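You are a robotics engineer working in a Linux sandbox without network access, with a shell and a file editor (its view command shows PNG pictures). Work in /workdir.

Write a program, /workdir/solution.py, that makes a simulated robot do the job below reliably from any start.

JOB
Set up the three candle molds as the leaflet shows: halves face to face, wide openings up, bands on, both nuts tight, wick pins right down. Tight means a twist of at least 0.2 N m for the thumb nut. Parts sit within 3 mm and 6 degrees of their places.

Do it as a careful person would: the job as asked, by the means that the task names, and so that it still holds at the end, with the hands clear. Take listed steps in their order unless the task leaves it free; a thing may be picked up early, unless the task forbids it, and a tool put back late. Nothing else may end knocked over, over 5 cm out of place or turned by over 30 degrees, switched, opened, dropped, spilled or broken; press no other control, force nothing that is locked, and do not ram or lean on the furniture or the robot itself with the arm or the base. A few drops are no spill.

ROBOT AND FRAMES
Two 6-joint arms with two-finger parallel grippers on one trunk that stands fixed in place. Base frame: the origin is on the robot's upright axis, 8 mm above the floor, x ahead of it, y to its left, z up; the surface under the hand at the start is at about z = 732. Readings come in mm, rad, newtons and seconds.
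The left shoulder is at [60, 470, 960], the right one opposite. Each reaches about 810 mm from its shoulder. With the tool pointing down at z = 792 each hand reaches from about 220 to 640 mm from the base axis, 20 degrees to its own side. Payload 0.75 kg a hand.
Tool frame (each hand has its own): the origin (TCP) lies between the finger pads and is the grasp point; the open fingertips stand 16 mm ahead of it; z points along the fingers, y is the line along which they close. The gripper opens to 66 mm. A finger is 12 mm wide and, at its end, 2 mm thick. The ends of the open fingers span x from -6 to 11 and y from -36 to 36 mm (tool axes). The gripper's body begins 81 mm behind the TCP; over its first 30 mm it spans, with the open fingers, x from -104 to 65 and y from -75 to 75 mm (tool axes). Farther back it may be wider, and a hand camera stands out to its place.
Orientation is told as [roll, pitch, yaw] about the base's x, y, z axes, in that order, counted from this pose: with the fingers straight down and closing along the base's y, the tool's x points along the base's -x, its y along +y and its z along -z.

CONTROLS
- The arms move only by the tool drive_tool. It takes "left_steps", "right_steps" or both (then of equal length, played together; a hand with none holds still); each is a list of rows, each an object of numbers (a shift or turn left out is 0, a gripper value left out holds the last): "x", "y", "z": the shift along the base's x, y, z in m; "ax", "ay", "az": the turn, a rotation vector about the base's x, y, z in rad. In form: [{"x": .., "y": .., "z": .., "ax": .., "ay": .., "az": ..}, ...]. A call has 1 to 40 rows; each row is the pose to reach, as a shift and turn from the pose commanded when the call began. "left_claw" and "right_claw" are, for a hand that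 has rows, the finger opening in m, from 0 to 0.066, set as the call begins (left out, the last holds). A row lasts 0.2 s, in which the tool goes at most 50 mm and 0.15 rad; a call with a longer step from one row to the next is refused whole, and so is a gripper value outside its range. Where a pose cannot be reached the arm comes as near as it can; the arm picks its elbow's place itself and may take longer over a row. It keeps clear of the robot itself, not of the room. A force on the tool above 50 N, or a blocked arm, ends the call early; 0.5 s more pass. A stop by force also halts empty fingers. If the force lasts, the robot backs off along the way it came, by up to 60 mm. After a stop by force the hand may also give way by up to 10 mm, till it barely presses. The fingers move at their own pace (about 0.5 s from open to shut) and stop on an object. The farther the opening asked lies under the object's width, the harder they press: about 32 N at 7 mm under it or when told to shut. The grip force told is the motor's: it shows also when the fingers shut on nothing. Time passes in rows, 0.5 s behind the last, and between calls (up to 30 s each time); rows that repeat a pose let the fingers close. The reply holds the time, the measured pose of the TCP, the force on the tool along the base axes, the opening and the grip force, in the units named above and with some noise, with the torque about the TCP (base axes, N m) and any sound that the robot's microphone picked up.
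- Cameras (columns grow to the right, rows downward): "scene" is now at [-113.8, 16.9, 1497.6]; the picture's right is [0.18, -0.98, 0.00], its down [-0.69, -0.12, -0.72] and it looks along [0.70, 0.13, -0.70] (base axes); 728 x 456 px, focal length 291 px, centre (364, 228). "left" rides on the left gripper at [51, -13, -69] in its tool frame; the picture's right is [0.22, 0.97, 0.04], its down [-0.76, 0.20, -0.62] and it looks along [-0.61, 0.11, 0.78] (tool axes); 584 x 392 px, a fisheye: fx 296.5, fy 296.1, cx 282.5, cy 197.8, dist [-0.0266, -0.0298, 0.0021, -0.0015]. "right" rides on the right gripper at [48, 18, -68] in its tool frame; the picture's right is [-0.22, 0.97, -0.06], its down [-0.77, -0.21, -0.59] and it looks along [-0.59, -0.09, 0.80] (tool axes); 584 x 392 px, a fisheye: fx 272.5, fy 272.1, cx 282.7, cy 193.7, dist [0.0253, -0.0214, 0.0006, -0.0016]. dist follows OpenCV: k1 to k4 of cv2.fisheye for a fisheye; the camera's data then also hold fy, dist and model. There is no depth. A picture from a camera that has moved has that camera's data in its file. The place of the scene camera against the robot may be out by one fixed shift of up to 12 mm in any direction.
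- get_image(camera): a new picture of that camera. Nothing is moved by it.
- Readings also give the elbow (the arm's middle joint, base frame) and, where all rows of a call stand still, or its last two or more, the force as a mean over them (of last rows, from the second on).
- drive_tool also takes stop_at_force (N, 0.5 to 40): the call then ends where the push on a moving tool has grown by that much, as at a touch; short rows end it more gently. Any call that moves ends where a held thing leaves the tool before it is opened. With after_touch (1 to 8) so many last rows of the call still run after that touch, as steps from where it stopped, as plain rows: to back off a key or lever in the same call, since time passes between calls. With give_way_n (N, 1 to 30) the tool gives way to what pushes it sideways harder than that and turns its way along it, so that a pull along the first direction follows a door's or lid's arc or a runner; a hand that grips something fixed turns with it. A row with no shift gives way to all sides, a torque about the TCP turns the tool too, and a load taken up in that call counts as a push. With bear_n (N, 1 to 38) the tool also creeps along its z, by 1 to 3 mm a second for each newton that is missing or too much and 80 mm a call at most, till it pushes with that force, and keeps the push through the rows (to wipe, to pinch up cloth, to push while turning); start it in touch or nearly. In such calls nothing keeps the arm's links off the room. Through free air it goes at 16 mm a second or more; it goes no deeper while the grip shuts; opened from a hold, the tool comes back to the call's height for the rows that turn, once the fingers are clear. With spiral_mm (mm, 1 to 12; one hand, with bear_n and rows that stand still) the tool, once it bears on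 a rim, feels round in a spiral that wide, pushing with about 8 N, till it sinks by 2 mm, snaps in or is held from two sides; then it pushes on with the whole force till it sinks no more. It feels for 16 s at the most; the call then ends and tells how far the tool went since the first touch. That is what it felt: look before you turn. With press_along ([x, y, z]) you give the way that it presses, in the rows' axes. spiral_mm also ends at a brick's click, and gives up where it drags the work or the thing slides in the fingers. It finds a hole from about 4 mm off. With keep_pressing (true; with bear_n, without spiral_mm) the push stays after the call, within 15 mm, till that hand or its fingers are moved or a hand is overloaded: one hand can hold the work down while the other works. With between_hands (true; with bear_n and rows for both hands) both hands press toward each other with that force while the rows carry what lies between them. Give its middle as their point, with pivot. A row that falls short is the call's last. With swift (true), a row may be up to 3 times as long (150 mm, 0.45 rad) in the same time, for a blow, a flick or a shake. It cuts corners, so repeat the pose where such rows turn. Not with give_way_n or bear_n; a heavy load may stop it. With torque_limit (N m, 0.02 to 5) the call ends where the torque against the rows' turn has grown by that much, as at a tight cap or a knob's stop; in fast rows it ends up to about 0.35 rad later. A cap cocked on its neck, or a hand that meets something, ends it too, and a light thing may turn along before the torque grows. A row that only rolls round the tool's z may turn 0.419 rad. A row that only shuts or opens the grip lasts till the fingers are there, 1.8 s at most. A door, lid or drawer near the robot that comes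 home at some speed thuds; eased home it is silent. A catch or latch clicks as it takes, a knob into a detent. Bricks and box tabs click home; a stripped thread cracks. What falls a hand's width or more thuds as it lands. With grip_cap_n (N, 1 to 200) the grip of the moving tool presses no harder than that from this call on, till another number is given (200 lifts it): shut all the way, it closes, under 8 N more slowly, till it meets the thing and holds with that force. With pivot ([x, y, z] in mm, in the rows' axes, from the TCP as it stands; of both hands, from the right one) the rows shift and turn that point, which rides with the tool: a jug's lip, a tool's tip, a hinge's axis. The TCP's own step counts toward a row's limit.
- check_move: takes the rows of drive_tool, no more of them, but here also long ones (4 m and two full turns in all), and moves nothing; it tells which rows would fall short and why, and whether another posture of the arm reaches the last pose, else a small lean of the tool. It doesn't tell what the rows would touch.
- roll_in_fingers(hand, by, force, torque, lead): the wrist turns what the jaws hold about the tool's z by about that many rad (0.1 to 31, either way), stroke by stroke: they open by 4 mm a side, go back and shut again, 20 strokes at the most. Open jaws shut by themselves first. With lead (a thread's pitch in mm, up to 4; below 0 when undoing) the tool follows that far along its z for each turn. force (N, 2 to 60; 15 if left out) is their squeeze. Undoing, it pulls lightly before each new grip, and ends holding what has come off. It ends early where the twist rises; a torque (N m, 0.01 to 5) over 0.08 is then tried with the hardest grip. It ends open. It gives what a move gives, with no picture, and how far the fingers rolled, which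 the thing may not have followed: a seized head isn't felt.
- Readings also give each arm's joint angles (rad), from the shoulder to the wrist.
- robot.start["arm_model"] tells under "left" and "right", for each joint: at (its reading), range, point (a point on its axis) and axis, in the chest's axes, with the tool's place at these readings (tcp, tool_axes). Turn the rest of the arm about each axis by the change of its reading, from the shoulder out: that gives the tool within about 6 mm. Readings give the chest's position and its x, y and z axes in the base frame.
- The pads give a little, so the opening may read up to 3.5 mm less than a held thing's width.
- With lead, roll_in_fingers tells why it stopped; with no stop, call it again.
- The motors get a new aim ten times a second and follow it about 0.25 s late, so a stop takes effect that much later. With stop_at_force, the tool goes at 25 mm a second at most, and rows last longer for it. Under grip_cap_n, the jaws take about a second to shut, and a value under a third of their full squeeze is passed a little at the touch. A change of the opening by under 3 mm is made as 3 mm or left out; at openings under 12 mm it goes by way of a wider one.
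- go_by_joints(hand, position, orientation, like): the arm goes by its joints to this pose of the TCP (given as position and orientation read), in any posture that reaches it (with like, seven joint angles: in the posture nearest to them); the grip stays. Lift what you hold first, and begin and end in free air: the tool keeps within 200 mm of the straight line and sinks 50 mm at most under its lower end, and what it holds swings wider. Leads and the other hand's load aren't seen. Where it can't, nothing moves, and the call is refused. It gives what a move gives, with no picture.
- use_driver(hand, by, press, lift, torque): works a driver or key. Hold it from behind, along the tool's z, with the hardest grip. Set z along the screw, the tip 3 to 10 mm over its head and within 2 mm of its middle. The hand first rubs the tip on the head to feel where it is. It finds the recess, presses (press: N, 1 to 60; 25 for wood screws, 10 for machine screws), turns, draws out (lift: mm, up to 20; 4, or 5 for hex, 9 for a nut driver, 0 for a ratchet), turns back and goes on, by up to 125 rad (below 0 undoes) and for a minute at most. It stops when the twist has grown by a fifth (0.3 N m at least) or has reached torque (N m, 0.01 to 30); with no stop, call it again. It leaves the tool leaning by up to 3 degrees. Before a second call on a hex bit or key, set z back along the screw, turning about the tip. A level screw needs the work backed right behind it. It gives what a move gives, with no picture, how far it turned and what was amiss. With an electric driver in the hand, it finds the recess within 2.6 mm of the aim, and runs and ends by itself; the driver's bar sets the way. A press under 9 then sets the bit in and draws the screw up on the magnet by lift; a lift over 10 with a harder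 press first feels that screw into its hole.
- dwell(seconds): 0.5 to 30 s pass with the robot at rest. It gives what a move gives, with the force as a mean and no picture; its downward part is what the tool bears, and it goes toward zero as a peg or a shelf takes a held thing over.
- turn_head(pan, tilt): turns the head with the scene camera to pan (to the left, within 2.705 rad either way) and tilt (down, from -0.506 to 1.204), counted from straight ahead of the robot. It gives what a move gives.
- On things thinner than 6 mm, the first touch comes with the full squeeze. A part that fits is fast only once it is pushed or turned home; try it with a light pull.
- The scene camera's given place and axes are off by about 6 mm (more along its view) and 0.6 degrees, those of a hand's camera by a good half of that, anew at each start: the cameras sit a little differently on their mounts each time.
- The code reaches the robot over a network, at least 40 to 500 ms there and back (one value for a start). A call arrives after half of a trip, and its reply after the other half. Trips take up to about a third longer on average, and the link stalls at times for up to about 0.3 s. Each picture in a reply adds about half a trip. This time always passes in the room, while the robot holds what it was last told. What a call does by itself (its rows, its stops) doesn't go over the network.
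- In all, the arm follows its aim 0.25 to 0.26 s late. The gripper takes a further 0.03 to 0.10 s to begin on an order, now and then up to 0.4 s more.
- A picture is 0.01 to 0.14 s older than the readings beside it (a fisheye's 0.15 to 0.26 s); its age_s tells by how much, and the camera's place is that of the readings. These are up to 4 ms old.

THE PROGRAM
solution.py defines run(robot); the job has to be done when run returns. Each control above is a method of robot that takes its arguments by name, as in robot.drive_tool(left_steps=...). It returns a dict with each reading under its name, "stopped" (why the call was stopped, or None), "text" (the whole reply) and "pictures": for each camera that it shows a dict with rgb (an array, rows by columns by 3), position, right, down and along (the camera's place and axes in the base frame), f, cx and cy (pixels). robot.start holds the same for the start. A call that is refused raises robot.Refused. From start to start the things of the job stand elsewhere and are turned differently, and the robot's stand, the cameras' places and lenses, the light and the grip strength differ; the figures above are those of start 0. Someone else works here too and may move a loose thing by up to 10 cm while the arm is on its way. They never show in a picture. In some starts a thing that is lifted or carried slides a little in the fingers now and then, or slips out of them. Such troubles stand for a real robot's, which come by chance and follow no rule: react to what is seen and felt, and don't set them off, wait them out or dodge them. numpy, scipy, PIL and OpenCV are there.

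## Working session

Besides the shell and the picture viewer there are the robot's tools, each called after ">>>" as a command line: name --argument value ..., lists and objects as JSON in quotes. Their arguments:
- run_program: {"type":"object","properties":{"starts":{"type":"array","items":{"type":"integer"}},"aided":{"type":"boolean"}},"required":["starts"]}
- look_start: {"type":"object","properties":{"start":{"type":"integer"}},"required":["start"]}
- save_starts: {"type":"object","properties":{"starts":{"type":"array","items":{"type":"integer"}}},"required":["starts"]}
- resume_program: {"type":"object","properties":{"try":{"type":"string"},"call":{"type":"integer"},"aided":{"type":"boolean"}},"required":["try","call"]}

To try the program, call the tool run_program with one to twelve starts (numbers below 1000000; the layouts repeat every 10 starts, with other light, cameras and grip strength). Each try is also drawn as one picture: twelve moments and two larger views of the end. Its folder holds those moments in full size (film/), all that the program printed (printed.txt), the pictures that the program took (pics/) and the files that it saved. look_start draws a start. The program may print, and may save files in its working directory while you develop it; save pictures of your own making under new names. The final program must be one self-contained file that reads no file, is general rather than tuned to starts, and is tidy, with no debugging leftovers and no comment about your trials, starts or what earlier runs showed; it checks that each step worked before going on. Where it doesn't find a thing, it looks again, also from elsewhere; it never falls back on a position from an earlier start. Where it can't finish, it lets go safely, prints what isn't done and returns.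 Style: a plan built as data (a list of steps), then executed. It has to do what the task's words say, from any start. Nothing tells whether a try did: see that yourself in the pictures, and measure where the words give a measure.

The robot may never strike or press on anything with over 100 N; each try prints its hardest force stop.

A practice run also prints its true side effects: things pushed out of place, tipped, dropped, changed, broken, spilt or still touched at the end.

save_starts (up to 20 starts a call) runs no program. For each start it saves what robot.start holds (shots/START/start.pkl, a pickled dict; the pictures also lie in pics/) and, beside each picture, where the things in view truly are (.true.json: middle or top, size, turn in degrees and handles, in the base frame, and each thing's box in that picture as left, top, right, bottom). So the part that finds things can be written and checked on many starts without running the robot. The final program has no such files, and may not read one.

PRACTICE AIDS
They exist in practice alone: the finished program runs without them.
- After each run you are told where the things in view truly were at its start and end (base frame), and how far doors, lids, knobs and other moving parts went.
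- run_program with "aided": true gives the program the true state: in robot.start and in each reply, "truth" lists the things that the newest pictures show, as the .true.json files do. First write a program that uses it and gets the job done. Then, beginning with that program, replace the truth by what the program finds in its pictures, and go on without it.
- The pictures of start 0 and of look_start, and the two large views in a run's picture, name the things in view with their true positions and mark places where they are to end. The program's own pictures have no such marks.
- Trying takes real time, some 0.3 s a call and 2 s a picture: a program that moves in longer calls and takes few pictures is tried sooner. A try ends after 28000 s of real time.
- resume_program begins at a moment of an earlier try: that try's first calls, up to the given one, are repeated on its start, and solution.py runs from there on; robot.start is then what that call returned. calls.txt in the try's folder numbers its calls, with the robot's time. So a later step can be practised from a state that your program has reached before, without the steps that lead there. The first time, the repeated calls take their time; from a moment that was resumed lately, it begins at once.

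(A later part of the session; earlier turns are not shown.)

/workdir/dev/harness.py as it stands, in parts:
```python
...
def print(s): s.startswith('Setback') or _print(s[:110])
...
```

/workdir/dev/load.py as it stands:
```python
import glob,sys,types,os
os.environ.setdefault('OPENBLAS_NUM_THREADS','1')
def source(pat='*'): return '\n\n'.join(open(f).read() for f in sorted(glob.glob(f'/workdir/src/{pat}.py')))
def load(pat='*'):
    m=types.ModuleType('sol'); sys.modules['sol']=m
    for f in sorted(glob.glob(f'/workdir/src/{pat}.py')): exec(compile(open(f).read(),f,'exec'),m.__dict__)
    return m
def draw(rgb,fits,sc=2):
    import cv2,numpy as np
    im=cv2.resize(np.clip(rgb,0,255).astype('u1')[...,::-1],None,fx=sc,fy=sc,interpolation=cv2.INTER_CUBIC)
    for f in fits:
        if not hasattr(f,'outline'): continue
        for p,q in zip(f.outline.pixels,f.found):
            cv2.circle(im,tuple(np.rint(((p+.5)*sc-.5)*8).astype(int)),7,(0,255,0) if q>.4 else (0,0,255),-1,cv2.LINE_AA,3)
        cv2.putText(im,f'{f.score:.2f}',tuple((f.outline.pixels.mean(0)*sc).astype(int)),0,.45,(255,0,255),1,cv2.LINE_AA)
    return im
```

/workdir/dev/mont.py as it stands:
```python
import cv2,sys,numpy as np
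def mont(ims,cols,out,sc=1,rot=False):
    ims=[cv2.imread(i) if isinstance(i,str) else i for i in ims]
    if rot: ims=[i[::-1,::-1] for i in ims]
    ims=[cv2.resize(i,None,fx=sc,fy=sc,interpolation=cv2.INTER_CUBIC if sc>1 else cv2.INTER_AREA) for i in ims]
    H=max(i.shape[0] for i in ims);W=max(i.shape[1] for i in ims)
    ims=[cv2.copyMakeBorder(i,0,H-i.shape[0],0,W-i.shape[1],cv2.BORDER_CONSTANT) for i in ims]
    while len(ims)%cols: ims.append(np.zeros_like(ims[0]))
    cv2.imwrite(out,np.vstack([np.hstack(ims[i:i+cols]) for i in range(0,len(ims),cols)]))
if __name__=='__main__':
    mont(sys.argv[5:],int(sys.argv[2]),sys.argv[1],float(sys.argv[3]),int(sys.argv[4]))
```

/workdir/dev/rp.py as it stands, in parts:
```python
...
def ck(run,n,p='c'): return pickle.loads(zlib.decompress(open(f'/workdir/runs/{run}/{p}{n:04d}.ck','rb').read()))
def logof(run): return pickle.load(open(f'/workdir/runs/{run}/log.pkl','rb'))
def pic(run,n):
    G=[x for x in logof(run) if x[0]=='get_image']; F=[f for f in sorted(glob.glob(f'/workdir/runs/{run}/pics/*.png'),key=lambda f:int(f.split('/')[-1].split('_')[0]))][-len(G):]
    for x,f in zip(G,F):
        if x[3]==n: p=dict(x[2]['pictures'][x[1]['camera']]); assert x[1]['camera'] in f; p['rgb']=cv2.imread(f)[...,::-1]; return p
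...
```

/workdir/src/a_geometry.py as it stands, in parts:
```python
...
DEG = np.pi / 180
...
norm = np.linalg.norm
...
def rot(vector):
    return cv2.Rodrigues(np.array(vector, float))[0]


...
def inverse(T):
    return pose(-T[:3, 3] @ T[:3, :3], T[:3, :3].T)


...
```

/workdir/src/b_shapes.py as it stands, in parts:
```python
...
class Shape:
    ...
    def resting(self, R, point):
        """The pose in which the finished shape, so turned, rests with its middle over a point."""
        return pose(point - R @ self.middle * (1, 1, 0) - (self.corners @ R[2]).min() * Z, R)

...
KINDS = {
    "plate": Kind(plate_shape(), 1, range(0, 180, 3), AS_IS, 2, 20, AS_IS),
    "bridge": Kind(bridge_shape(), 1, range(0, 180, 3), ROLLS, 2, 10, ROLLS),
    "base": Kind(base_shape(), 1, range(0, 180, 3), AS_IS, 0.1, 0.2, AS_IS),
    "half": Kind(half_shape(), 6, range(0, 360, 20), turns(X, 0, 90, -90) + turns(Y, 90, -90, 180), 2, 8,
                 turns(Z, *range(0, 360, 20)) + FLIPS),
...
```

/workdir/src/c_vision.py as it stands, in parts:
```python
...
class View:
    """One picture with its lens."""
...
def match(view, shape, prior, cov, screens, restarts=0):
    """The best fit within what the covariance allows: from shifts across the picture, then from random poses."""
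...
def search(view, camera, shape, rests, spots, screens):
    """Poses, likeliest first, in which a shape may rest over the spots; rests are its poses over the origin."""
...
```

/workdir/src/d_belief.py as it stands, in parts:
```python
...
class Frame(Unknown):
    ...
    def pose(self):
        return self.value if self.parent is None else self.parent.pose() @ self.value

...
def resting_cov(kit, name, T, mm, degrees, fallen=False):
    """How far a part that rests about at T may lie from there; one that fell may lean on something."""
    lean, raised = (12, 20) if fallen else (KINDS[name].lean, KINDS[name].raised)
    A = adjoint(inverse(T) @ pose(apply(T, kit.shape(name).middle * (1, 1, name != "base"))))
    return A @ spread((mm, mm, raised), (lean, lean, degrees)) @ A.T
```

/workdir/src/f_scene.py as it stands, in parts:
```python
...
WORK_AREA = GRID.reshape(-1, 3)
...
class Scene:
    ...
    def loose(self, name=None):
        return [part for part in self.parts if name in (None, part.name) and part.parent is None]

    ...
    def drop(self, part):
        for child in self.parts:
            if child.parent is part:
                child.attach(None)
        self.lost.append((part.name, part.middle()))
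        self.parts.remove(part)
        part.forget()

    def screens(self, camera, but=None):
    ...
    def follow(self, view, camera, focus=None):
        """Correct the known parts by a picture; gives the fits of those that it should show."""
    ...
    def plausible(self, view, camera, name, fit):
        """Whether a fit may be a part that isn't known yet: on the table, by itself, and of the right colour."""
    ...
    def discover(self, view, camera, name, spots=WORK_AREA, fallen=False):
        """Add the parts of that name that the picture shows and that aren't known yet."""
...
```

```bash
cd /workdir && cat src/c_vision.py | sed -n 150,276p; sed -n 150,236p src/b_shapes.py
```

```text
    score is the share of the outline that lies on fitting edges, extent the outline's length in pixels,
    share how much of it is in plain sight, and information the inverse covariance from the picture alone.
    """

    def __init__(self, view, shape, prior, cov, screens, start=None, reach=6):
        self.T = prior if start is None else start
        self.score = self.extent = self.share = self.surprise = 0.0
        stiffness = block_diag(np.linalg.inv(cov), 1 / 0.25 ** 2)
        for width, blurs in ((reach + 3, np.geomspace(reach / 1.6, 1.2, 6)), (4, (1.5, 1.2, 1)), (3, (0.9, 0.8, 0.8))):
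            outline = Outline(view, shape, self.T, screens)
            if outline.count < 8:
                return
            offsets, quality = outline.edges(view, width)
            J = np.c_[outline.jacobian, outline.border]
            strayed = np.r_[log(inverse(prior) @ self.T), 0]
            step = np.zeros(7)
            for blur in blurs:
                pull = quality * np.exp(-0.5 * ((offsets - (J @ step)[:, None]) / blur) ** 2)
                sharp = pull ** 2 + 1e-12
                target = (sharp * offsets).sum(1) / sharp.sum(1)
                found = pull.max(1)
                weight = outline.weight * found / (found + 0.25) / 2.0
                normal, right = (J.T * weight) @ J, (J.T * weight) @ target
                step = np.linalg.solve(normal + stiffness, right - stiffness @ strayed)
            self.T = self.T @ exp(step)
        right = right - normal @ step - stiffness[6] * step[6]
        through = normal[:6, 6] / (normal[6, 6] + stiffness[6, 6])
        self.information = normal[:6, :6] - np.outer(through, normal[6, :6])
        self.gradient = right[:6] - through * right[6]
        self.extent, self.share = outline.weight.sum(), outline.share
        self.score = outline.weight @ np.minimum(1.3 * found, 1) / self.extent
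        strayed = log(inverse(prior) @ self.T)
        self.surprise = strayed @ stiffness[:6, :6] @ strayed
        self.outline, self.found = outline, found  # DEV

    def merit(self):
        return self.score - 0.004 * self.surprise

    def good(self):
        return self.merit() > KEEP_SCORE and self.surprise < 30


def peaks(scores, least):
    """The shifts (right, down) at which a square map of scores has peaks, best first, with their scores."""
    rows, cols = np.nonzero((scores == ndimage.maximum_filter(scores, 5)) & (scores > least))
    return [(np.array([cols[i], rows[i]]) - len(scores) // 2, scores[rows[i], cols[i]])
            for i in np.argsort(-scores[rows, cols])]


def match(view, shape, prior, cov, screens, restarts=0):
    """The best fit within what the covariance allows: from shifts across the picture, then from random poses."""
    screens = in_the_way(screens, apply(prior, shape.points))
    outline = Outline(view, shape, prior, screens)
    if outline.count < 8:
        return Fit(view, shape, prior, cov, screens)
    flow = outline.flow.mean(0)
    wander = flow @ cov @ flow.T + 0.25 * np.eye(2)
    gain = cov @ flow.T @ np.linalg.inv(wander)
    left = np.einsum("ni,ij,nj->n", outline.jacobian, cov - gain @ flow @ cov, outline.jacobian)
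    reach = int(np.clip(2 + 1.5 * np.sqrt(left.mean()), 3, 12))
    span = int(min(3.5 * np.sqrt(wander.diagonal().max()), WIDEST_SHIFT))
    starts = [prior]
    if span > 3:
        shifts = np.stack(np.meshgrid(*[np.arange(-span, span + 1)] * 2), -1)
        scores = outline.scores(view, span) - 0.004 * (shifts @ np.linalg.inv(wander) * shifts).sum(-1)
        likely = peaks(scores, scores.max() - 0.1 - span / 1000)[:4 + span // 10]
        starts = [prior @ exp(gain @ shift) for shift, _ in likely]
    best = max((Fit(view, shape, prior, cov, screens, start, reach) for start in starts), key=Fit.merit)
    for number, step in enumerate(chance.multivariate_normal(np.zeros(6), cov, restarts, check_valid="ignore")):
        if best.score > 0.95 - 0.3 * number / restarts:
            break
        start, width = (prior @ exp(step * (number > 0)), reach) if number % 2 == 0 else (best.T @ exp(step / 5), 3)
        best = max(best, Fit(view, shape, prior, cov, screens, start, width if number else 3), key=Fit.merit)
    return best


def search(view, camera, shape, rests, spots, screens):
    """Poses, likeliest first, in which a shape may rest over the spots; rests are its poses over the origin."""
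    to_camera, guesses = inverse(camera), []
    mix, level = CUES[shape.look, :3], CUES[shape.look, 3]
    coloured = ndimage.maximum_filter(view.tones @ mix > level, 21 if shape.look == BROWN else 5)
    cell = 36 if view.lens is None else 56
    for rest in rests:
        points = apply(to_camera, spots + apply(rest, shape.mark))
        seen = np.flatnonzero(view.shows(points))
        pixels = np.rint(view.project(points[seen])).astype(int)
        likely = coloured[pixels[:, 1], pixels[:, 0]]
        cells = pixels[likely] // cell @ (1, 100)
        for number in np.unique(cells):
            T = shifted(rest, spots[seen[likely][cells == number]].mean(0))
            near = in_the_way(screens, apply(to_camera @ T, shape.corners))
            outline = Outline(view, shape, to_camera @ T, near)
            if outline.share < 0.5:
                continue
            flow = (outline.flow.mean(0)[:, :3] @ T[:3, :3].T)[:, :2]
            for shift, score in peaks(outline.scores(view, round(0.6 * cell)), 0.25)[:3]:
                guesses.append((score, shifted(T, np.r_[np.linalg.solve(flow, shift), 0])))
    return [T for _, T in sorted(guesses, key=lambda guess: -guess[0])]


def find_mount(shots, given):
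    """A hand camera's pose in the tool frame, from (view, opening) pairs that show the fingers."""
    prior = inverse(given)
    shots = [(view, fingers_shape(opening)) for view, opening in shots]
    shifts = np.array(list(itertools.product(np.arange(-11, 11.1, 0.5), repeat=3)))
    scores = -0.02 * (shifts ** 2).sum(1)
    for view, shape in shots:
        outline = Outline(view, shape, prior)
        directions = np.rint(heading(outline.normals.T) * DIRECTIONS / (2 * np.pi)).astype(int) % DIRECTIONS
        for point, direction in zip(outline.local[::3], directions[::3]):
            col, row = np.rint(view.project(apply(prior, point + shifts))).astype(int).T + 2 * WIDEST_SHIFT
            scores += view.response(BLACK, direction)[row, col] / 255
    T = prior @ pose(shifts[scores.argmax()])
    stiffness = np.linalg.inv(adjoint(given) @ spread(4, 0.25) @ adjoint(given).T)
    for reach in (6, 4, 3, 3):
        normal, right = stiffness.copy(), -stiffness @ log(inverse(prior) @ T)
        for view, shape in shots:
            outline = Outline(view, shape, T)
            offsets, quality = outline.edges(view, reach)
            weights = quality ** 2 / (1 + (3 * offsets / reach) ** 2)
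            offset = np.take_along_axis(offsets, weights.argmax(1)[:, None], 1)[:, 0]
            weighted = outline.jacobian.T * weights.max(1) * outline.border / (reach / 2) ** 2
            normal += weighted @ outline.jacobian
            right += weighted @ offset
        T = T @ exp(np.linalg.solve(normal, right))
    return inverse(T)
def bridge_shape():
    shape = Shape(BLACK, 4)
    shape.box((-150, -8, 14), (150, 8, 26))
    for x in STUDS:
        shape.box((x - 12, -8, 0), (x + 12, 8, 14))
    shape.erase(lambda x, y, z: z == 14 and 122 < abs(x) < 149)
    for x in SOCKETS + STUDS:
        shape.rim((x, 0, 26), 4.4 if x in STUDS else 2.3, 1, -1, PLAIN)
    return shape


def nut_shape():
    shape = Shape(BRASS, 2.5)
    shape.rod(0, 3, 14, 14)
    shape.rim((0, 0, 3), 14, -1)
    shape.rim((0, 0, 14), 14, 1)
    shape.rim((0, 0, 14), 4, 1, -1, PLAIN)
    shape.rod(0, 0, 3, 8, PLAIN)
    shape.rim((0, 0, 0), 8, -1, 1, PLAIN)
    shape.rim((0, 0, 0), 4, -1, -1, PLAIN)
    return shape


def pin_shape():
    shape = Shape(RED, 2.5)
    shape.rod(0, 123, 137, 7.5)
    shape.rim((0, 0, 122.6), 7.3, -1)
    shape.rim((0, 0, 137.3), 7.2, 1)
    shape.rod(0, 2, 123, 1.5, STEEL)
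    return shape


# One finger in the tool frame, y counted outward from the edge with which it grips.
TIP = np.array([3.2, 0.0, 15.25])
FINGER = (
    [(8.1, 0, 15.25), (-1.7, 0, 15.25), (8.1, 2.1, 15.25), (-1.7, 2.1, 15.25), (19.3, 5.5, -40), (19.3, 26.3, -40),
     (-26.5, 6.9, -54), (-21.5, 26.3, -40), (-21, 7, -81), (-21, 27, -81), (21, 7, -81), (21, 27, -81)],
    [(x, y, z) for y in (6, 27) for x, z in ((19, -38), (26, -44), (28.5, -51), (26, -58), (19, -61))],
)
FINGERS = [(side, Solid(np.array(piece) * (1, side, 1))) for side in (-1, 1) for piece in FINGER]
HAND_BODY = [block((-32, -75, -115), (32, 75, -81)), block((-40, -50, -230), (40, 50, -110)),
             block((-104, -25, -150), (0, 25, -81)), block((30, -30, -115), (66, 30, -60))]

# The robot's trunk, and the slab on which its arms stand.
TRUNK = block((-400, -150, 600), (-150, 150, 1600))
SLAB = block((-300, -650, 600), (186, 650, 833))
SLAB_EDGE = balls(np.linspace((186, -650, 833), (186, 650, 833), 130), 0)


def hand_solids(opening):
    return [solid.placed(pose(side * opening / 2 * Y)) for side, solid in FINGERS] + HAND_BODY


def fingers_shape(opening):
    """The edges of both fingers that a hand camera sees against the background."""
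    shape = Shape(BLACK, 2.0)
    corners = np.array([(8.1, 0, 15.25), (-1.67, 0, 15.23), (-25.09, 6.52, -50),
                        (8.1, 2.11, 15.25), (16.21, 19.73, -25)])
    for side in (-1, 1):
        front, back, root, outer, flank = (corners + (0, opening / 2, 0)) * (1, side, 1)
        inward = unit((0, -side, -0.1))
        shape.edge(front, back, inward, Z)
        shape.edge(back, root, inward, unit((-1, 0, 0.35)))
        shape.edge(outer, flank, unit((1, 0, 0.2)), unit((0, side, 0.43)))
    return shape.scaled()


def turns(axis, *degrees):
    return [rot(d * DEG * np.asarray(axis)) for d in degrees]


# count: how many there are; yaws: the headings to try; rests: which ways up it may lie, from upright to upside down;
# lean, raised: how far (degrees, mm) it may tilt or lie above the table; twins: turns that look much alike.
Kind = namedtuple("Kind", "shape count yaws rests lean raised twins")
AS_IS, ROLLS, FLIPS = turns(X, 0), turns(X, 0, 90, -90, 180), turns(X, 180) + turns(Y, 180)
KINDS = {
    "plate": Kind(plate_shape(), 1, range(0, 180, 3), AS_IS, 2, 20, AS_IS),
    "bridge": Kind(bridge_shape(), 1, range(0, 180, 3), ROLLS, 2, 10, ROLLS),
    "base": Kind(base_shape(), 1, range(0, 180, 3), AS_IS, 0.1, 0.2, AS_IS),
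    "half": Kind(half_shape(), 6, range(0, 360, 20), turns(X, 0, 90, -90) + turns(Y, 90, -90, 180), 2, 8,
                 turns(Z, *range(0, 360, 20)) + FLIPS),
    "pin": Kind(pin_shape(), 3, range(0, 360, 5), turns(X, 0, 87), 3, 15, AS_IS),
    "nut": Kind(nut_shape(), 2, range(0, 360, 20), turns(X, 0, 90, 180), 4, 10, turns(X, 0, 180)),
    "band": Kind(band_shape(), 3, range(0, 180, 10), turns(X, 0, 90) + turns(Y, 90), 6, 10,
                 turns(Z, *range(0, 180, 30))),
}
LOOSE_KINDS = [name for name in KINDS if name != "base"]
```

```bash
cd /workdir && sed -n 1,149p src/c_vision.py; cd runs/034_start64 && python3 ../../dev/mont.py /workdir/v/a.png 2 0.7 0 o0537.jpg o0553.jpg o0568.jpg o0570.jpg
```

```text
# --------------------------------------------------------------------------
# Pictures, and fitting a shape's outline to them
# --------------------------------------------------------------------------

# Per look: how much redness, yellowness and log brightness speak for it,
# the least such level inside the part, and the step across an edge that counts in full.
CUES = np.array([
    (0, 0, 0, -9, 1), (-1, 0, 0, 0.12, 0.13), (1, 0.3, -0.15, 0.2, 0.08), (0, 1, -0.15, 0.24, 0.12),
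    (1, 0, 0, 0.22, 0.15), (0, 0, 1, -9, 0.15), (0, 0, -1, -9, 0.2), (0, 0, 1, -9, 0.06), (0, 0, 0, -9, 1)], np.float32)
DIRECTIONS, WIDEST_SHIFT = 16, 100
KEEP_SCORE, NEW_SCORE, CLEAR_SCORE, CLEAR_LEAD = 0.55, 0.68, 0.8, 0.05


class View:
    """One picture with its lens."""

    def __init__(self, picture):
        self.rgb = cv2.GaussianBlur(np.asarray(picture["rgb"], np.float32), (0, 0), 0.6)
        self.focal = np.array([picture["f"], picture.get("fy", picture["f"])])
        self.centre = np.array([picture["cx"], picture["cy"]]) - 0.5
        self.lens = np.array(picture["dist"]) if picture.get("model") == "fisheye" else None
        u, _, v = np.linalg.svd(np.array([picture[k] for k in ("right", "down", "along")]).T)
        self.given = pose(picture["position"], u @ v)
        self.size = np.array(self.rgb.shape[1::-1])
        r, g, b = cv2.split(cv2.GaussianBlur(self.rgb, (0, 0), 0.6))
        self.tones = cv2.merge([(r - g) / (r + g + 12), (g - b) / (g + b + 12), np.log((r + g + b + 30) / 400)])
        soft = cv2.GaussianBlur(self.tones, (0, 0), 0.9)
        self.slopes = [cv2.Sobel(soft, -1, dx, 1 - dx, scale=0.5) for dx in (1, 0)]
        self.responses = {}

    def project(self, points):
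        """Pixels of points given in the camera frame."""
        flat, depth = points[..., :2], points[..., 2:]
        if self.lens is None:
            return flat / np.maximum(depth, 1e-3) * self.focal + self.centre
        radius = np.sqrt((flat * flat).sum(-1, keepdims=True)) + 1e-9
        theta = np.arctan2(radius, depth)
        t, k = np.minimum(theta, 1.2) ** 2, self.lens
        bent = theta * (1 + t * (k[0] + t * (k[1] + t * (k[2] + t * k[3]))))
        return flat * (bent / radius) * self.focal + self.centre

    def shows(self, points, margin=4):
        pixels = self.project(points)
        inside = ((pixels > margin) & (pixels < self.size - 1 - margin)).all(-1)
        return inside & (points[..., 2] > (0.52 + margin / 350) * norm(points, axis=-1))

    @staticmethod
    def sample(image, pixels):
        return cv2.remap(image, np.asarray(pixels, np.float32), None, cv2.INTER_LINEAR,
                         borderMode=cv2.BORDER_REPLICATE)

    def response(self, look, direction):
        """A padded map of how much each pixel looks like an edge of that look facing that way."""
        if (look, direction) not in self.responses:
            nx, ny, _ = map(float, rot(direction * 2 * np.pi / DIRECTIONS * Z)[:, 0])
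            steps = -nx * self.slopes[0] - ny * self.slopes[1]
            mix, (level, full) = CUES[look, :3], CUES[look, 3:]
            if mix.any():
                inside = np.roll(self.tones @ mix, (round(2.5 * ny), round(2.5 * nx)), (0, 1))
                strength = np.maximum(steps @ mix, 0) / full * ramp(inside, level - 0.1, level + 0.02)
            else:
                strength = np.maximum.reduce(cv2.split(np.abs(steps))) / 0.15
            self.responses[look, direction] = np.pad((255 * strength / (strength + 0.6)).astype("u1"), 2 * WIDEST_SHIFT)
        return self.responses[look, direction]


def hidden(points, solids, margin=0.0, short=0.0):
    """Which points lie behind one of the solids (all in the camera frame)."""
    result = np.zeros(len(points), bool)
    ends = 1 - short / norm(points, axis=1)
    for solid in solids:
        rate = solid.planes[:, :3] @ points.T + 1e-9
        cross = (margin - solid.planes[:, 3:]) / rate
        enter = np.where(rate < 0, cross, 0).max(0)
        leave = np.where(rate > 0, cross, 9).min(0)
        result |= np.maximum(enter, 0) < np.minimum(leave, ends)
    return result


def in_the_way(solids, points):
    """Those of the solids that may hide one of the points (all in the camera frame)."""
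    rays = unit(points)
    return [solid for solid in solids
            if solid.centre @ solid.centre - max(0, (rays @ solid.centre).max()) ** 2 < (solid.radius + 15) ** 2]


class Outline:
    """The edge points of a shape that show in a view when it lies at T in the camera frame."""

    def __init__(self, view, shape, T, screens=()):
        sight = unit(inverse(T)[:3, 3] - shape.points)
        side = unit(np.cross(shape.along, sight))
        curved = shape.radius != 0
        local = shape.points + side * shape.radius[:, None]
        first, second = (sight * shape.first).sum(1), (sight * shape.second).sum(1)
        points = apply(T, local)
        keep = np.flatnonzero(curved | (np.maximum(first, second) > 0.03))
        keep = keep[~hidden(points[keep], [solid.placed(T) for solid in shape.solids], -0.3)]
        facing = len(keep)
        keep = keep[view.shows(points[keep])]
        keep = keep[~hidden(points[keep], screens, 0.6, 3.0)]
        self.count, self.share = len(keep), len(keep) / max(facing, 1)
        self.local, points, looks = local[keep], points[keep], shape.looks[keep]
        self.border = (curved | (np.minimum(first, second) < 0.03))[keep] | (looks == HOLLOW)
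        self.looks = np.where(self.border, looks, PLAIN)
        self.pixels = view.project(points)
        slide = np.stack([view.project(points + 0.01 * axis) - self.pixels for axis in T[:3, :3].T], -1) / 0.01
        along = np.einsum("nij,nj->ni", slide, shape.along[keep])
        outward = np.where(curved[:, None], side * shape.radius[:, None],
                           np.where(((first > second) | (shape.looks == HOLLOW))[:, None], shape.second, shape.first))
        self.normals = unit(along[:, ::-1] * (1, -1))
        across = np.einsum("ni,nij->nj", self.normals, slide)
        flip = np.where((across * outward[keep]).sum(1) < 0, -1.0, 1.0)[:, None]
        self.normals, across = self.normals * flip, across * flip
        self.jacobian = np.c_[across, np.cross(self.local, across)]
        self.flow = np.concatenate([slide, np.cross(self.local[:, None], slide)], -1)
        self.length = np.minimum(norm(along, axis=1) * shape.length[keep], 10)
        self.weight = self.length * np.where(self.border & (looks != STEEL), 1, 0.35)

    def scores(self, view, span):
        """How well the outline lies on edges when shifted by up to span pixels down and right."""
        directions = np.rint(heading(self.normals.T) * DIRECTIONS / (2 * np.pi)).astype(int) % DIRECTIONS
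        corners = np.rint(self.pixels).astype(int) + 2 * WIDEST_SHIFT - span
        total = np.zeros((2 * span + 1, 2 * span + 1), np.uint16)
        picks = np.searchsorted(np.cumsum(self.weight), (np.arange(80) + 0.5) / 80 * self.weight.sum())
        for (col, row), look, direction in zip(corners[picks].tolist(), self.looks[picks], directions[picks]):
            total += view.response(look, direction)[row:row + len(total), col:col + len(total)]
        return total / (255.0 * len(picks))

    def edges(self, view, reach):
        """The likeliest edges across each point: their offsets (pixels) and their quality."""
        offsets = np.arange(-reach - 3, reach + 4)
        line = self.pixels[:, None] + offsets[:, None] * self.normals[:, None]
        beside = (self.normals[:, ::-1] * (1, -1) * np.minimum(self.length / 3, 2)[:, None])[:, None]
        rgb = sum(view.sample(view.rgb, line + k * beside) for k in (-1, 0, 1)) / 3
        slope = norm(rgb[:, 3:-1] - rgb[:, 1:-3], axis=2)
        before, here, after = slope[:, :-2], slope[:, 1:-1], slope[:, 2:]
        mix, level, full = np.split(CUES[self.looks], (3, 4), axis=1)
        tone = np.einsum("nkc,nc->nk", view.sample(view.tones, line), mix)
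        inner, outer = tone[:, 1:-5], tone[:, 5:-1]
        cue = ramp(inner, level - 0.1, level + 0.02) * (0.1 + 0.9 * ramp(inner - outer, 0, full))
        quality = ramp(here, 2.5, 12) * np.where(mix.any(1)[:, None], cue, 1) * ((here >= before) & (here > after))
        best = np.argsort(-quality * (1 + here / (here + 40)), axis=1)[:, :4]
        exact = offsets[3:-3] + 0.5 * (after - before) / np.maximum(2 * here - before - after, 1e-6)
        return np.take_along_axis(np.clip(exact, -99, 99), best, 1), np.take_along_axis(quality, best, 1)


class Fit:
    """A shape's pose in the camera frame, refined from a guess by pulling its outline onto edges.
```

View /workdir/v/a.png

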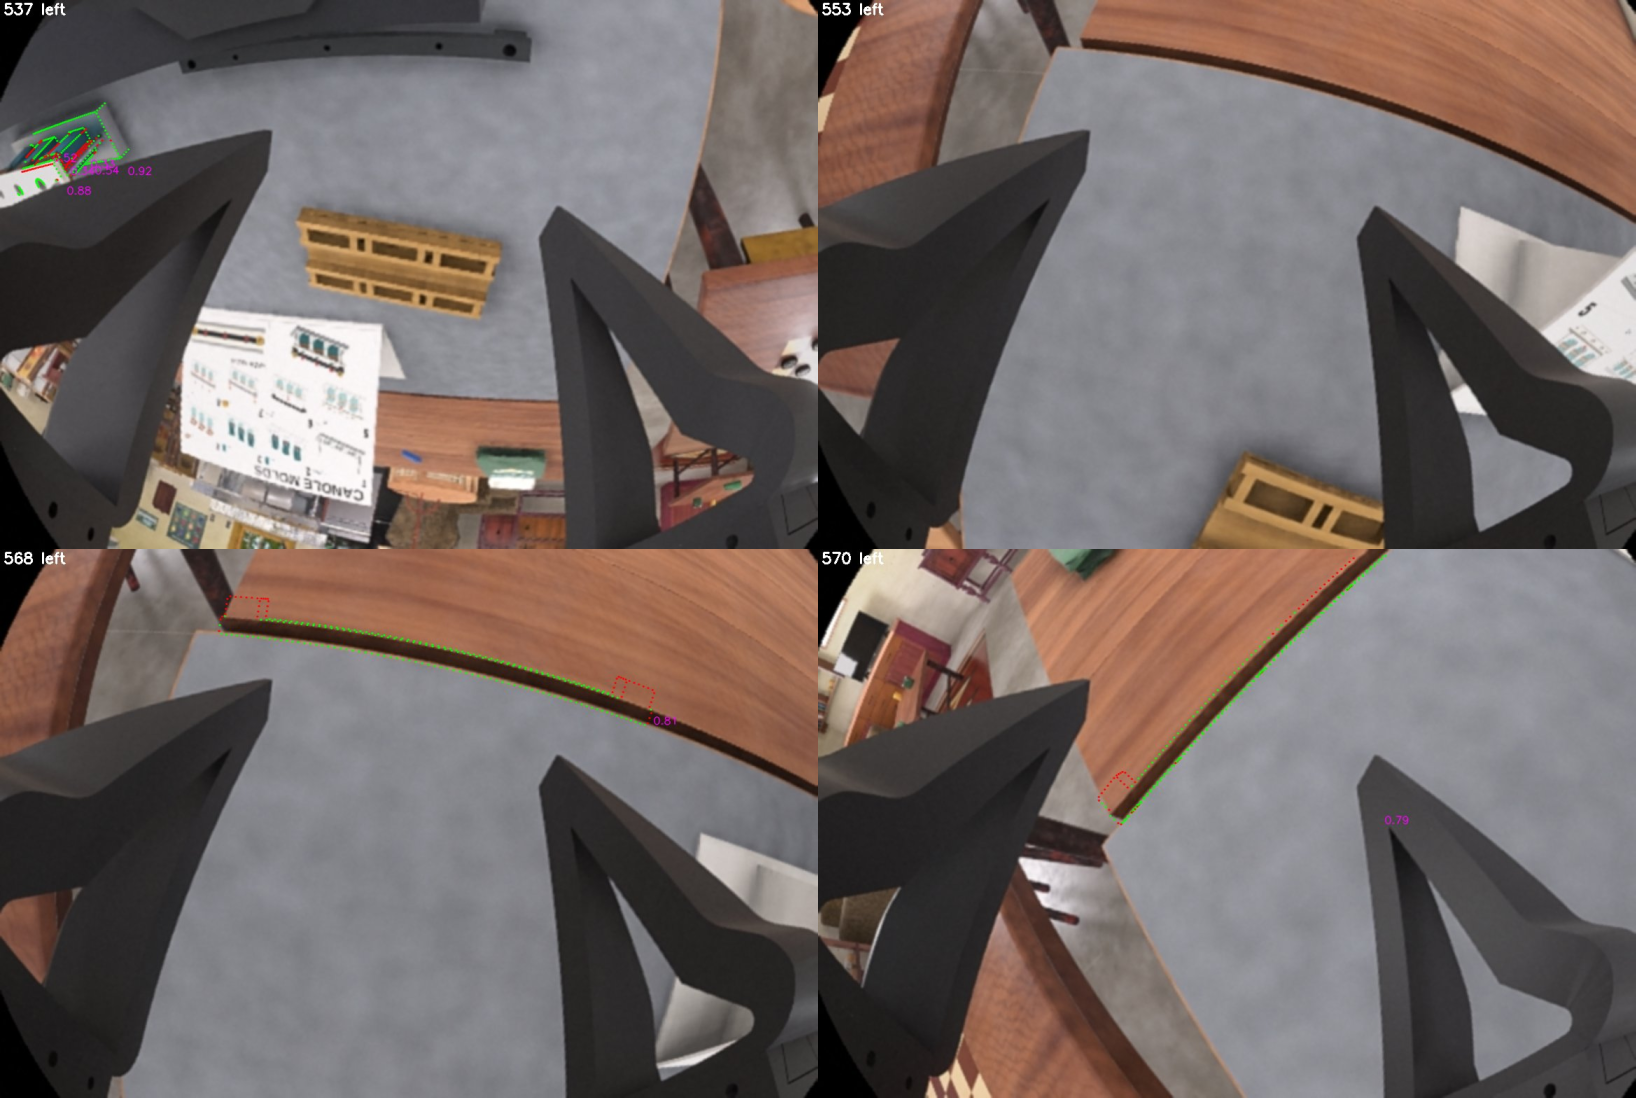

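```bash
cd /workdir/dev && cat sub.py; cat > t_64.py <<'E'
from rp import *
import time
run='034_start64'
for n in (535,537):
    j=ck(run,n,'l'); arm=j.arms[0]; v=View(pic(run,n))
    for p in j.loose('bridge'): j.drop(p)
    j.follow(v,arm.camera,None)
    shape=j.kit.shape('bridge'); T=pose((212,483,j.kit.table),rot(-93*DEG*Z))
    cov=resting_cov(j.kit,'bridge',T,8,4,True)
    for scr in (j.screens(arm.camera),[]):
        f=match(v,shape,inverse(arm.camera.pose())@T,cov,scr,30); print(n,'true',f.score,f.share,f.surprise,(arm.camera.pose()@f.T)[:3,3], j.plausible(v,arm.camera,'bridge',f))
    rests=[shape.resting(rot(yaw*DEG*Z)@R,(j.kit.table+5)*Z) for R in KINDS['bridge'].rests for yaw in KINDS['bridge'].yaws]
    t=time.time(); G=search(v,arm.camera.pose(),shape,rests,WORK_AREA,j.screens(arm.camera)); print(len(G),time.time()-t)
    print([(i,g[:3,3]) for i,g in enumerate(G) if norm(g[:2,3]-(212,483))<30][:5])
    j.discover(v,arm.camera,'bridge',fallen=True)
    print('walls',j.walls[0].corners)
E
python3 t_64.py; sed -n '/^class Linkage/,$p' ../src/a_geometry.py; sed -n '/^class Part/,$p' ../src/d_belief.py
```

```text
import os; os.chdir('/workdir')
def sub(f,a,b,n=1):
    import glob
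    f=glob.glob(f'src/{f}_*.py')[0] if len(f)==1 else f
    s=open(f).read(); assert a in s,(f,a); open(f,'w').write(s.replace(a,b,n))
def between(f,a,b,new):
    import glob
    f=glob.glob(f'src/{f}_*.py')[0] if len(f)==1 else f
    s=open(f).read(); i=s.index(a); j=s.index(b,i+1) if b else len(s); open(f,'w').write(s[:i]+new+s[j:])
535 true 0.9420823463498638 0.2754098360655738 0.15753030132045845 [214.05 481.99 735.1 ] True
535 true 0.9500281522974583 0.4262295081967213 0.16879524624569744 [214.83 482.1  734.64] True
8216 12.20797610282898
[(4732, array([209.17, 500.6 , 740.95])), (4971, array([212.16, 497.73, 740.95])), (5076, array([209.93, 509.16, 740.95])), (5845, array([208.41, 502.29, 740.95])), (5886, array([232.74, 488.73, 766.78]))]
walls [[ 645.35   70.59  736.6 ]
 [ 801.14   78.76  736.6 ]
 [ 726.24   74.83 1066.6 ]
 [ 801.14   78.76 1066.6 ]
 [ 623.96  478.75  736.6 ]
 [ 779.75  486.92  736.6 ]
 [ 704.85  482.99 1066.6 ]
 [ 779.75  486.92 1066.6 ]]
537 true 0.9804477903260761 0.4868421052631579 0.18801168204609428 [213.76 480.49 736.6 ] True
537 true 0.8381510521459089 1.0 0.18846382849665066 [214.12 480.56 736.8 ] True
12001 17.15022873878479
[(35, array([213.23, 480.37, 740.92])), (46, array([213.52, 485.91, 740.92])), (64, array([209.25, 472.03, 740.92])), (66, array([218.04, 482.59, 766.75])), (69, array([218.21, 487.09, 766.75]))]
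  found bridge [684.64  92.41 761.38] 0.9227978290925632 up [0.07 0.35 0.93]
walls [[ 645.35   70.59  736.6 ]
 [ 801.14   78.76  736.6 ]
 [ 726.24   74.83 1066.6 ]
 [ 801.14   78.76 1066.6 ]
 [ 623.96  478.75  736.6 ]
 [ 779.75  486.92  736.6 ]
 [ 704.85  482.99 1066.6 ]
 [ 779.75  486.92 1066.6 ]]
class Linkage:
    """Waist, shoulder, elbow, forearm roll, wrist pitch and tool roll of one arm."""

    AXES = (Z, Y, Y, Z, Y, Z)

    def __init__(self, start, side):
        model = start["arm_model"][side]
        points = np.array(model["point"])
        self.shoulder = points[1] + np.round(start["chest position"])
        self.upper = norm(points[3] - points[1])
        self.fore = norm(points[5] - points[3])
        self.hand = norm(model["tcp"] - points[5])
        self.bend = angle(points[3] - points[1], Z) - model["at"][1]
        self.limits = np.delete(model["range"], 2, axis=0)
        self.links = [0 * Z, self.upper * rot(self.bend * Y) @ Z, self.fore * Z, 0 * Z, 0 * Z, self.hand * Z]

    def chain(self, q):
        """The tool pose, the joints' places and the joints' axes."""
        p, R = self.shoulder, np.eye(3)
        places, axes = [], []
        for value, axis, link in zip(q, self.AXES, self.links):
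            places.append(p)
            axes.append(R @ axis)
            R = R @ rot(value * axis)
            p = p + R @ link
        return pose(p, R), np.array(places), np.array(axes)

    def forward(self, q):
        return self.chain(q)[0]

    def motion(self, q):
        """How the tool moves, in its own frame, with each joint."""
        T, places, axes = self.chain(q)
        return np.c_[np.cross(axes, T[:3, 3] - places) @ T[:3, :3], axes @ T[:3, :3]].T

    def joints(self, T):
        """Elbow-up joint angles for a tool pose; a pose out of reach gives a straight elbow."""
        wrist = T[:3, 3] - self.hand * T[:3, 2] - self.shoulder
        span = max(norm(wrist), 50.0)
        slope = angle(wrist, Z)
        a, b = self.upper, self.fore
        upper = slope - np.arccos(min(1, (a * a + span * span - b * b) / (2 * a * span)))
        fore = slope + np.arccos(min(1, (b * b + span * span - a * a) / (2 * b * span)))
        M = (rot(heading(wrist) * Z) @ rot(fore * Y)).T @ T[:3, :3]
        return np.array([heading(wrist), upper - self.bend, fore - upper + self.bend,
                         heading(M[:, 2]), angle(M[:, 2], Z), np.arctan2(M[2, 1], -M[2, 0])])

    def slack(self, q):
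        """How far (rad) the joints are from their ends, a straight elbow and a straight wrist."""
        return min((q - self.limits[:, 0]).min(), (self.limits[:, 1] - q).min(),
                   q[2] - self.bend - 0.15, q[4] - 0.15)
class Part(Frame):
    """One part; trust rises with each close picture that shows it where it is thought to be, and falls otherwise.

    lead is by how much the way it is thought to be turned has fitted better than any other.
    """

    trust, lead, fallen, seat, width = 0, 0.0, False, None, None

    def __init__(self, kit, name, T, fallen=False):
        super().__init__(kit.belief, None, T, np.eye(6))
        self.kit, self.name, self.fallen = kit, name, fallen
        self.rest_at(T, 40, 30, fallen)

    shape = property(lambda self: self.kit.shape(self.name))
    upright = property(lambda self: self.pose()[2, 2] > 0.9)

    def rest_at(self, T, mm, degrees, fallen=False):
        """Take it as resting on the table, about at T."""
        self.value = T
        self.renew(np.outer(np.r_[T[2, :3], 0, 0, 0], self.kit.own()[1]),
                   resting_cov(self.kit, self.name, T, mm, degrees, fallen))

    def middle(self):
        return apply(self.pose(), self.shape.middle)

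    def solids(self):
        T = self.pose()
        return [solid.placed(T) for solid in self.shape.solids]

    def cloud(self, T=None):
        """Balls (x, y, z, radius) along its edges, where it is or at another pose."""
        return balls(apply(self.pose() if T is None else T, self.shape.points), np.abs(self.shape.radius))

    def relabel(self, R):
        """Take it as turned by R about its middle."""
        swap = turned(np.eye(4), rotvec(R), self.shape.middle)
        self.value = self.value @ swap
        self.renew(adjoint(inverse(swap)) @ self.own())

    def unseat(self):
        self.seat = None
        self.attach(None)

    def slip(self, mm, degrees, askew=0.3):
        """Allow for its having slid and turned between the fingers that hold it."""
        A = adjoint(inverse(self.value) @ pose(TIP / 2))
        self.loosen(A @ spread(mm * np.array((1, 0.3, 1)), degrees * np.array((askew, 1, askew))) @ A.T)

    def shake(self, mm, degrees, about=None):
        """Allow for its having moved by about that much along and about the base frame's axes."""
        A = adjoint(inverse(self.pose()) @ pose(self.middle() if about is None else about))
        self.loosen(A @ spread(mm, degrees) @ A.T)


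def resting_cov(kit, name, T, mm, degrees, fallen=False):
    """How far a part that rests about at T may lie from there; one that fell may lean on something."""
    lean, raised = (12, 20) if fallen else (KINDS[name].lean, KINDS[name].raised)
    A = adjoint(inverse(T) @ pose(apply(T, kit.shape(name).middle * (1, 1, name != "base"))))
    return A @ spread((mm, mm, raised), (lean, lean, degrees)) @ A.T
```

```bash
cd /workdir/dev && awk '$1>=178 && $1<=215' ../runs/033_start52/trace.txt | cut -c1-200; ls ../runs/033_start52/*.ck | tr '\n' ' ' | grep -o "[cl]0\(18\|19\|20\)[0-9].ck" | tr '\n' ' '; cat > t_52.py <<'E'
from rp import *
run='033_start52'
for name,k,r,n in logof(run):
    if 178<=n<=192 and 'left_joint angles' in r: print(n,name,r['left_joint angles'])
j=ck(run,0); print(j.arms[0].limits)
E
python3 t_52.py
```

```text
179 469s   settled [0.9 -5.7 17.0 0.9 -5.8 17.1] attempt 5
180 471s   sink [0.5 -6.5 6.6 0.5 -6.4 6.6]
181 472s   sink [0.5 -6.3 0.3 0.5 -6.3 0.3]
184 477s   home [-0.5 0.4 0.0 -0.5 0.5 -0.1]
187 480s   look left base:0.84/1 *half:0.98/0
187 480s   sits half [-0.2 0.1 0.2 -0.2 0.2 0.1] [0.2 0.1 0.2]
187 480s ===== 4 stand the right rear half in the base cpu 93
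189 487s   look left *half:0.99/0
189 487s   turns half 0.99 by 0 lead 0.17 up 1.00
189 487s pick half [359.6 480.3 783.7] left rating 0.60 lean 0.00 width 19.43 camera below
189 487s   route merit -19.78 left [322.2 456.2 873.2] [354.0 468.2 869.5] [288.6 -500.8 1042.1] 0 0 180 24.53 18 -5.25 5 10 5
189 487s SETBACK there is no clear way for the hand
193 511s   look right *base:0.96/0
193 511s ===== 4 stand the right rear half in the base cpu 109
195 515s   look left *half:0.98/0
195 515s   turns half 0.98 by 0 lead 0.17 up 1.00
195 515s pick half [359.6 480.7 783.7] left rating 0.60 lean 0.00 width 19.43 camera below
195 515s   route merit -19.79 left [322.3 455.4 870.3] [354.1 468.6 869.5] [138.5 -4.6 906.9] 0 0 230 24.52 23 -5.25 8 10 7
195 515s SETBACK there is no clear way for the hand
200 547s   look right *base:0.96/0
200 547s ===== 4 stand the right rear half in the base cpu 124
202 551s   look left *half:0.98/0
202 551s   turns half 0.98 by 0 lead 0.17 up 1.00
202 551s pick half [359.6 480.6 783.7] left rating 0.60 lean 0.00 width 19.43 camera above
202 551s   route merit -19.78 left [322.5 455.0 869.9] [354.1 468.5 869.5] [137.7 -5.6 908.3] 0 0 230 24.54 23 -5.24 8 10 7
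202 551s SETBACK there is no clear way for the hand
207 583s   look right *base:0.96/0
207 583s ===== 4 stand the right rear half in the base cpu 141
209 587s   look left *half:0.99/0
209 587s   turns half 0.99 by 0 lead 0.16 up 1.00
209 587s pick half [359.5 480.7 783.8] left rating 0.60 lean 0.00 width 19.43 camera below
209 587s   route merit 0.32 left [323.4 454.8 872.6] [354.0 468.6 869.6] [141.6 -7.5 908.7] 0 0 125 8.67 4 -0.07 3 42 2
212 602s   look left *half:0.94/1
215 607s   width 18.80 of 19.43
c0187.ck c0193.ck c0200.ck c0207.ck l0187.ck l0189.ck l0193.ck l0195.ck l0200.ck l0202.ck l0207.ck l0209.ck 178 drive_tool [0.986, 0.789, 0.0, 1.122, 0.407, 1.454, -2.22]
179 drive_tool [0.986, 0.789, 0.0, 1.122, 0.407, 1.457, -2.218]
180 drive_tool [0.986, 0.805, 0.0, 1.129, 0.408, 1.44, -2.222]
181 drive_tool [0.986, 0.813, 0.0, 1.134, 0.408, 1.426, -2.229]
182 drive_tool [0.988, 0.812, 0.0, 1.14, 0.412, 1.429, -2.227]
183 drive_tool [0.974, 0.829, 0.0, 1.1, 0.407, 1.456, -2.231]
184 drive_tool [0.974, 0.829, 0.0, 1.107, 0.408, 1.445, -2.234]
185 drive_tool [0.974, 0.841, 0.0, 1.107, 0.405, 1.443, -2.236]
186 drive_tool [0.946, 0.838, 0.0, 0.977, 0.396, 1.581, -2.21]
188 drive_tool [0.391, -0.274, 0.0, 2.719, -1.056, 0.506, -2.939]
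190 drive_tool [0.391, -0.274, 0.0, 2.719, -1.056, 0.506, -2.939]
191 drive_tool [0.391, -0.274, 0.0, 2.719, -1.056, 0.506, -2.939]
192 drive_tool [0.391, -0.274, 0.0, 2.719, -1.056, 0.506, -2.939]
[[-3.05  3.05]
 [-1.82  1.22]
 [ 0.03  3.11]
 [-3.05  3.05]
 [-1.83  2.2 ]
 [-3.05  3.05]]
```

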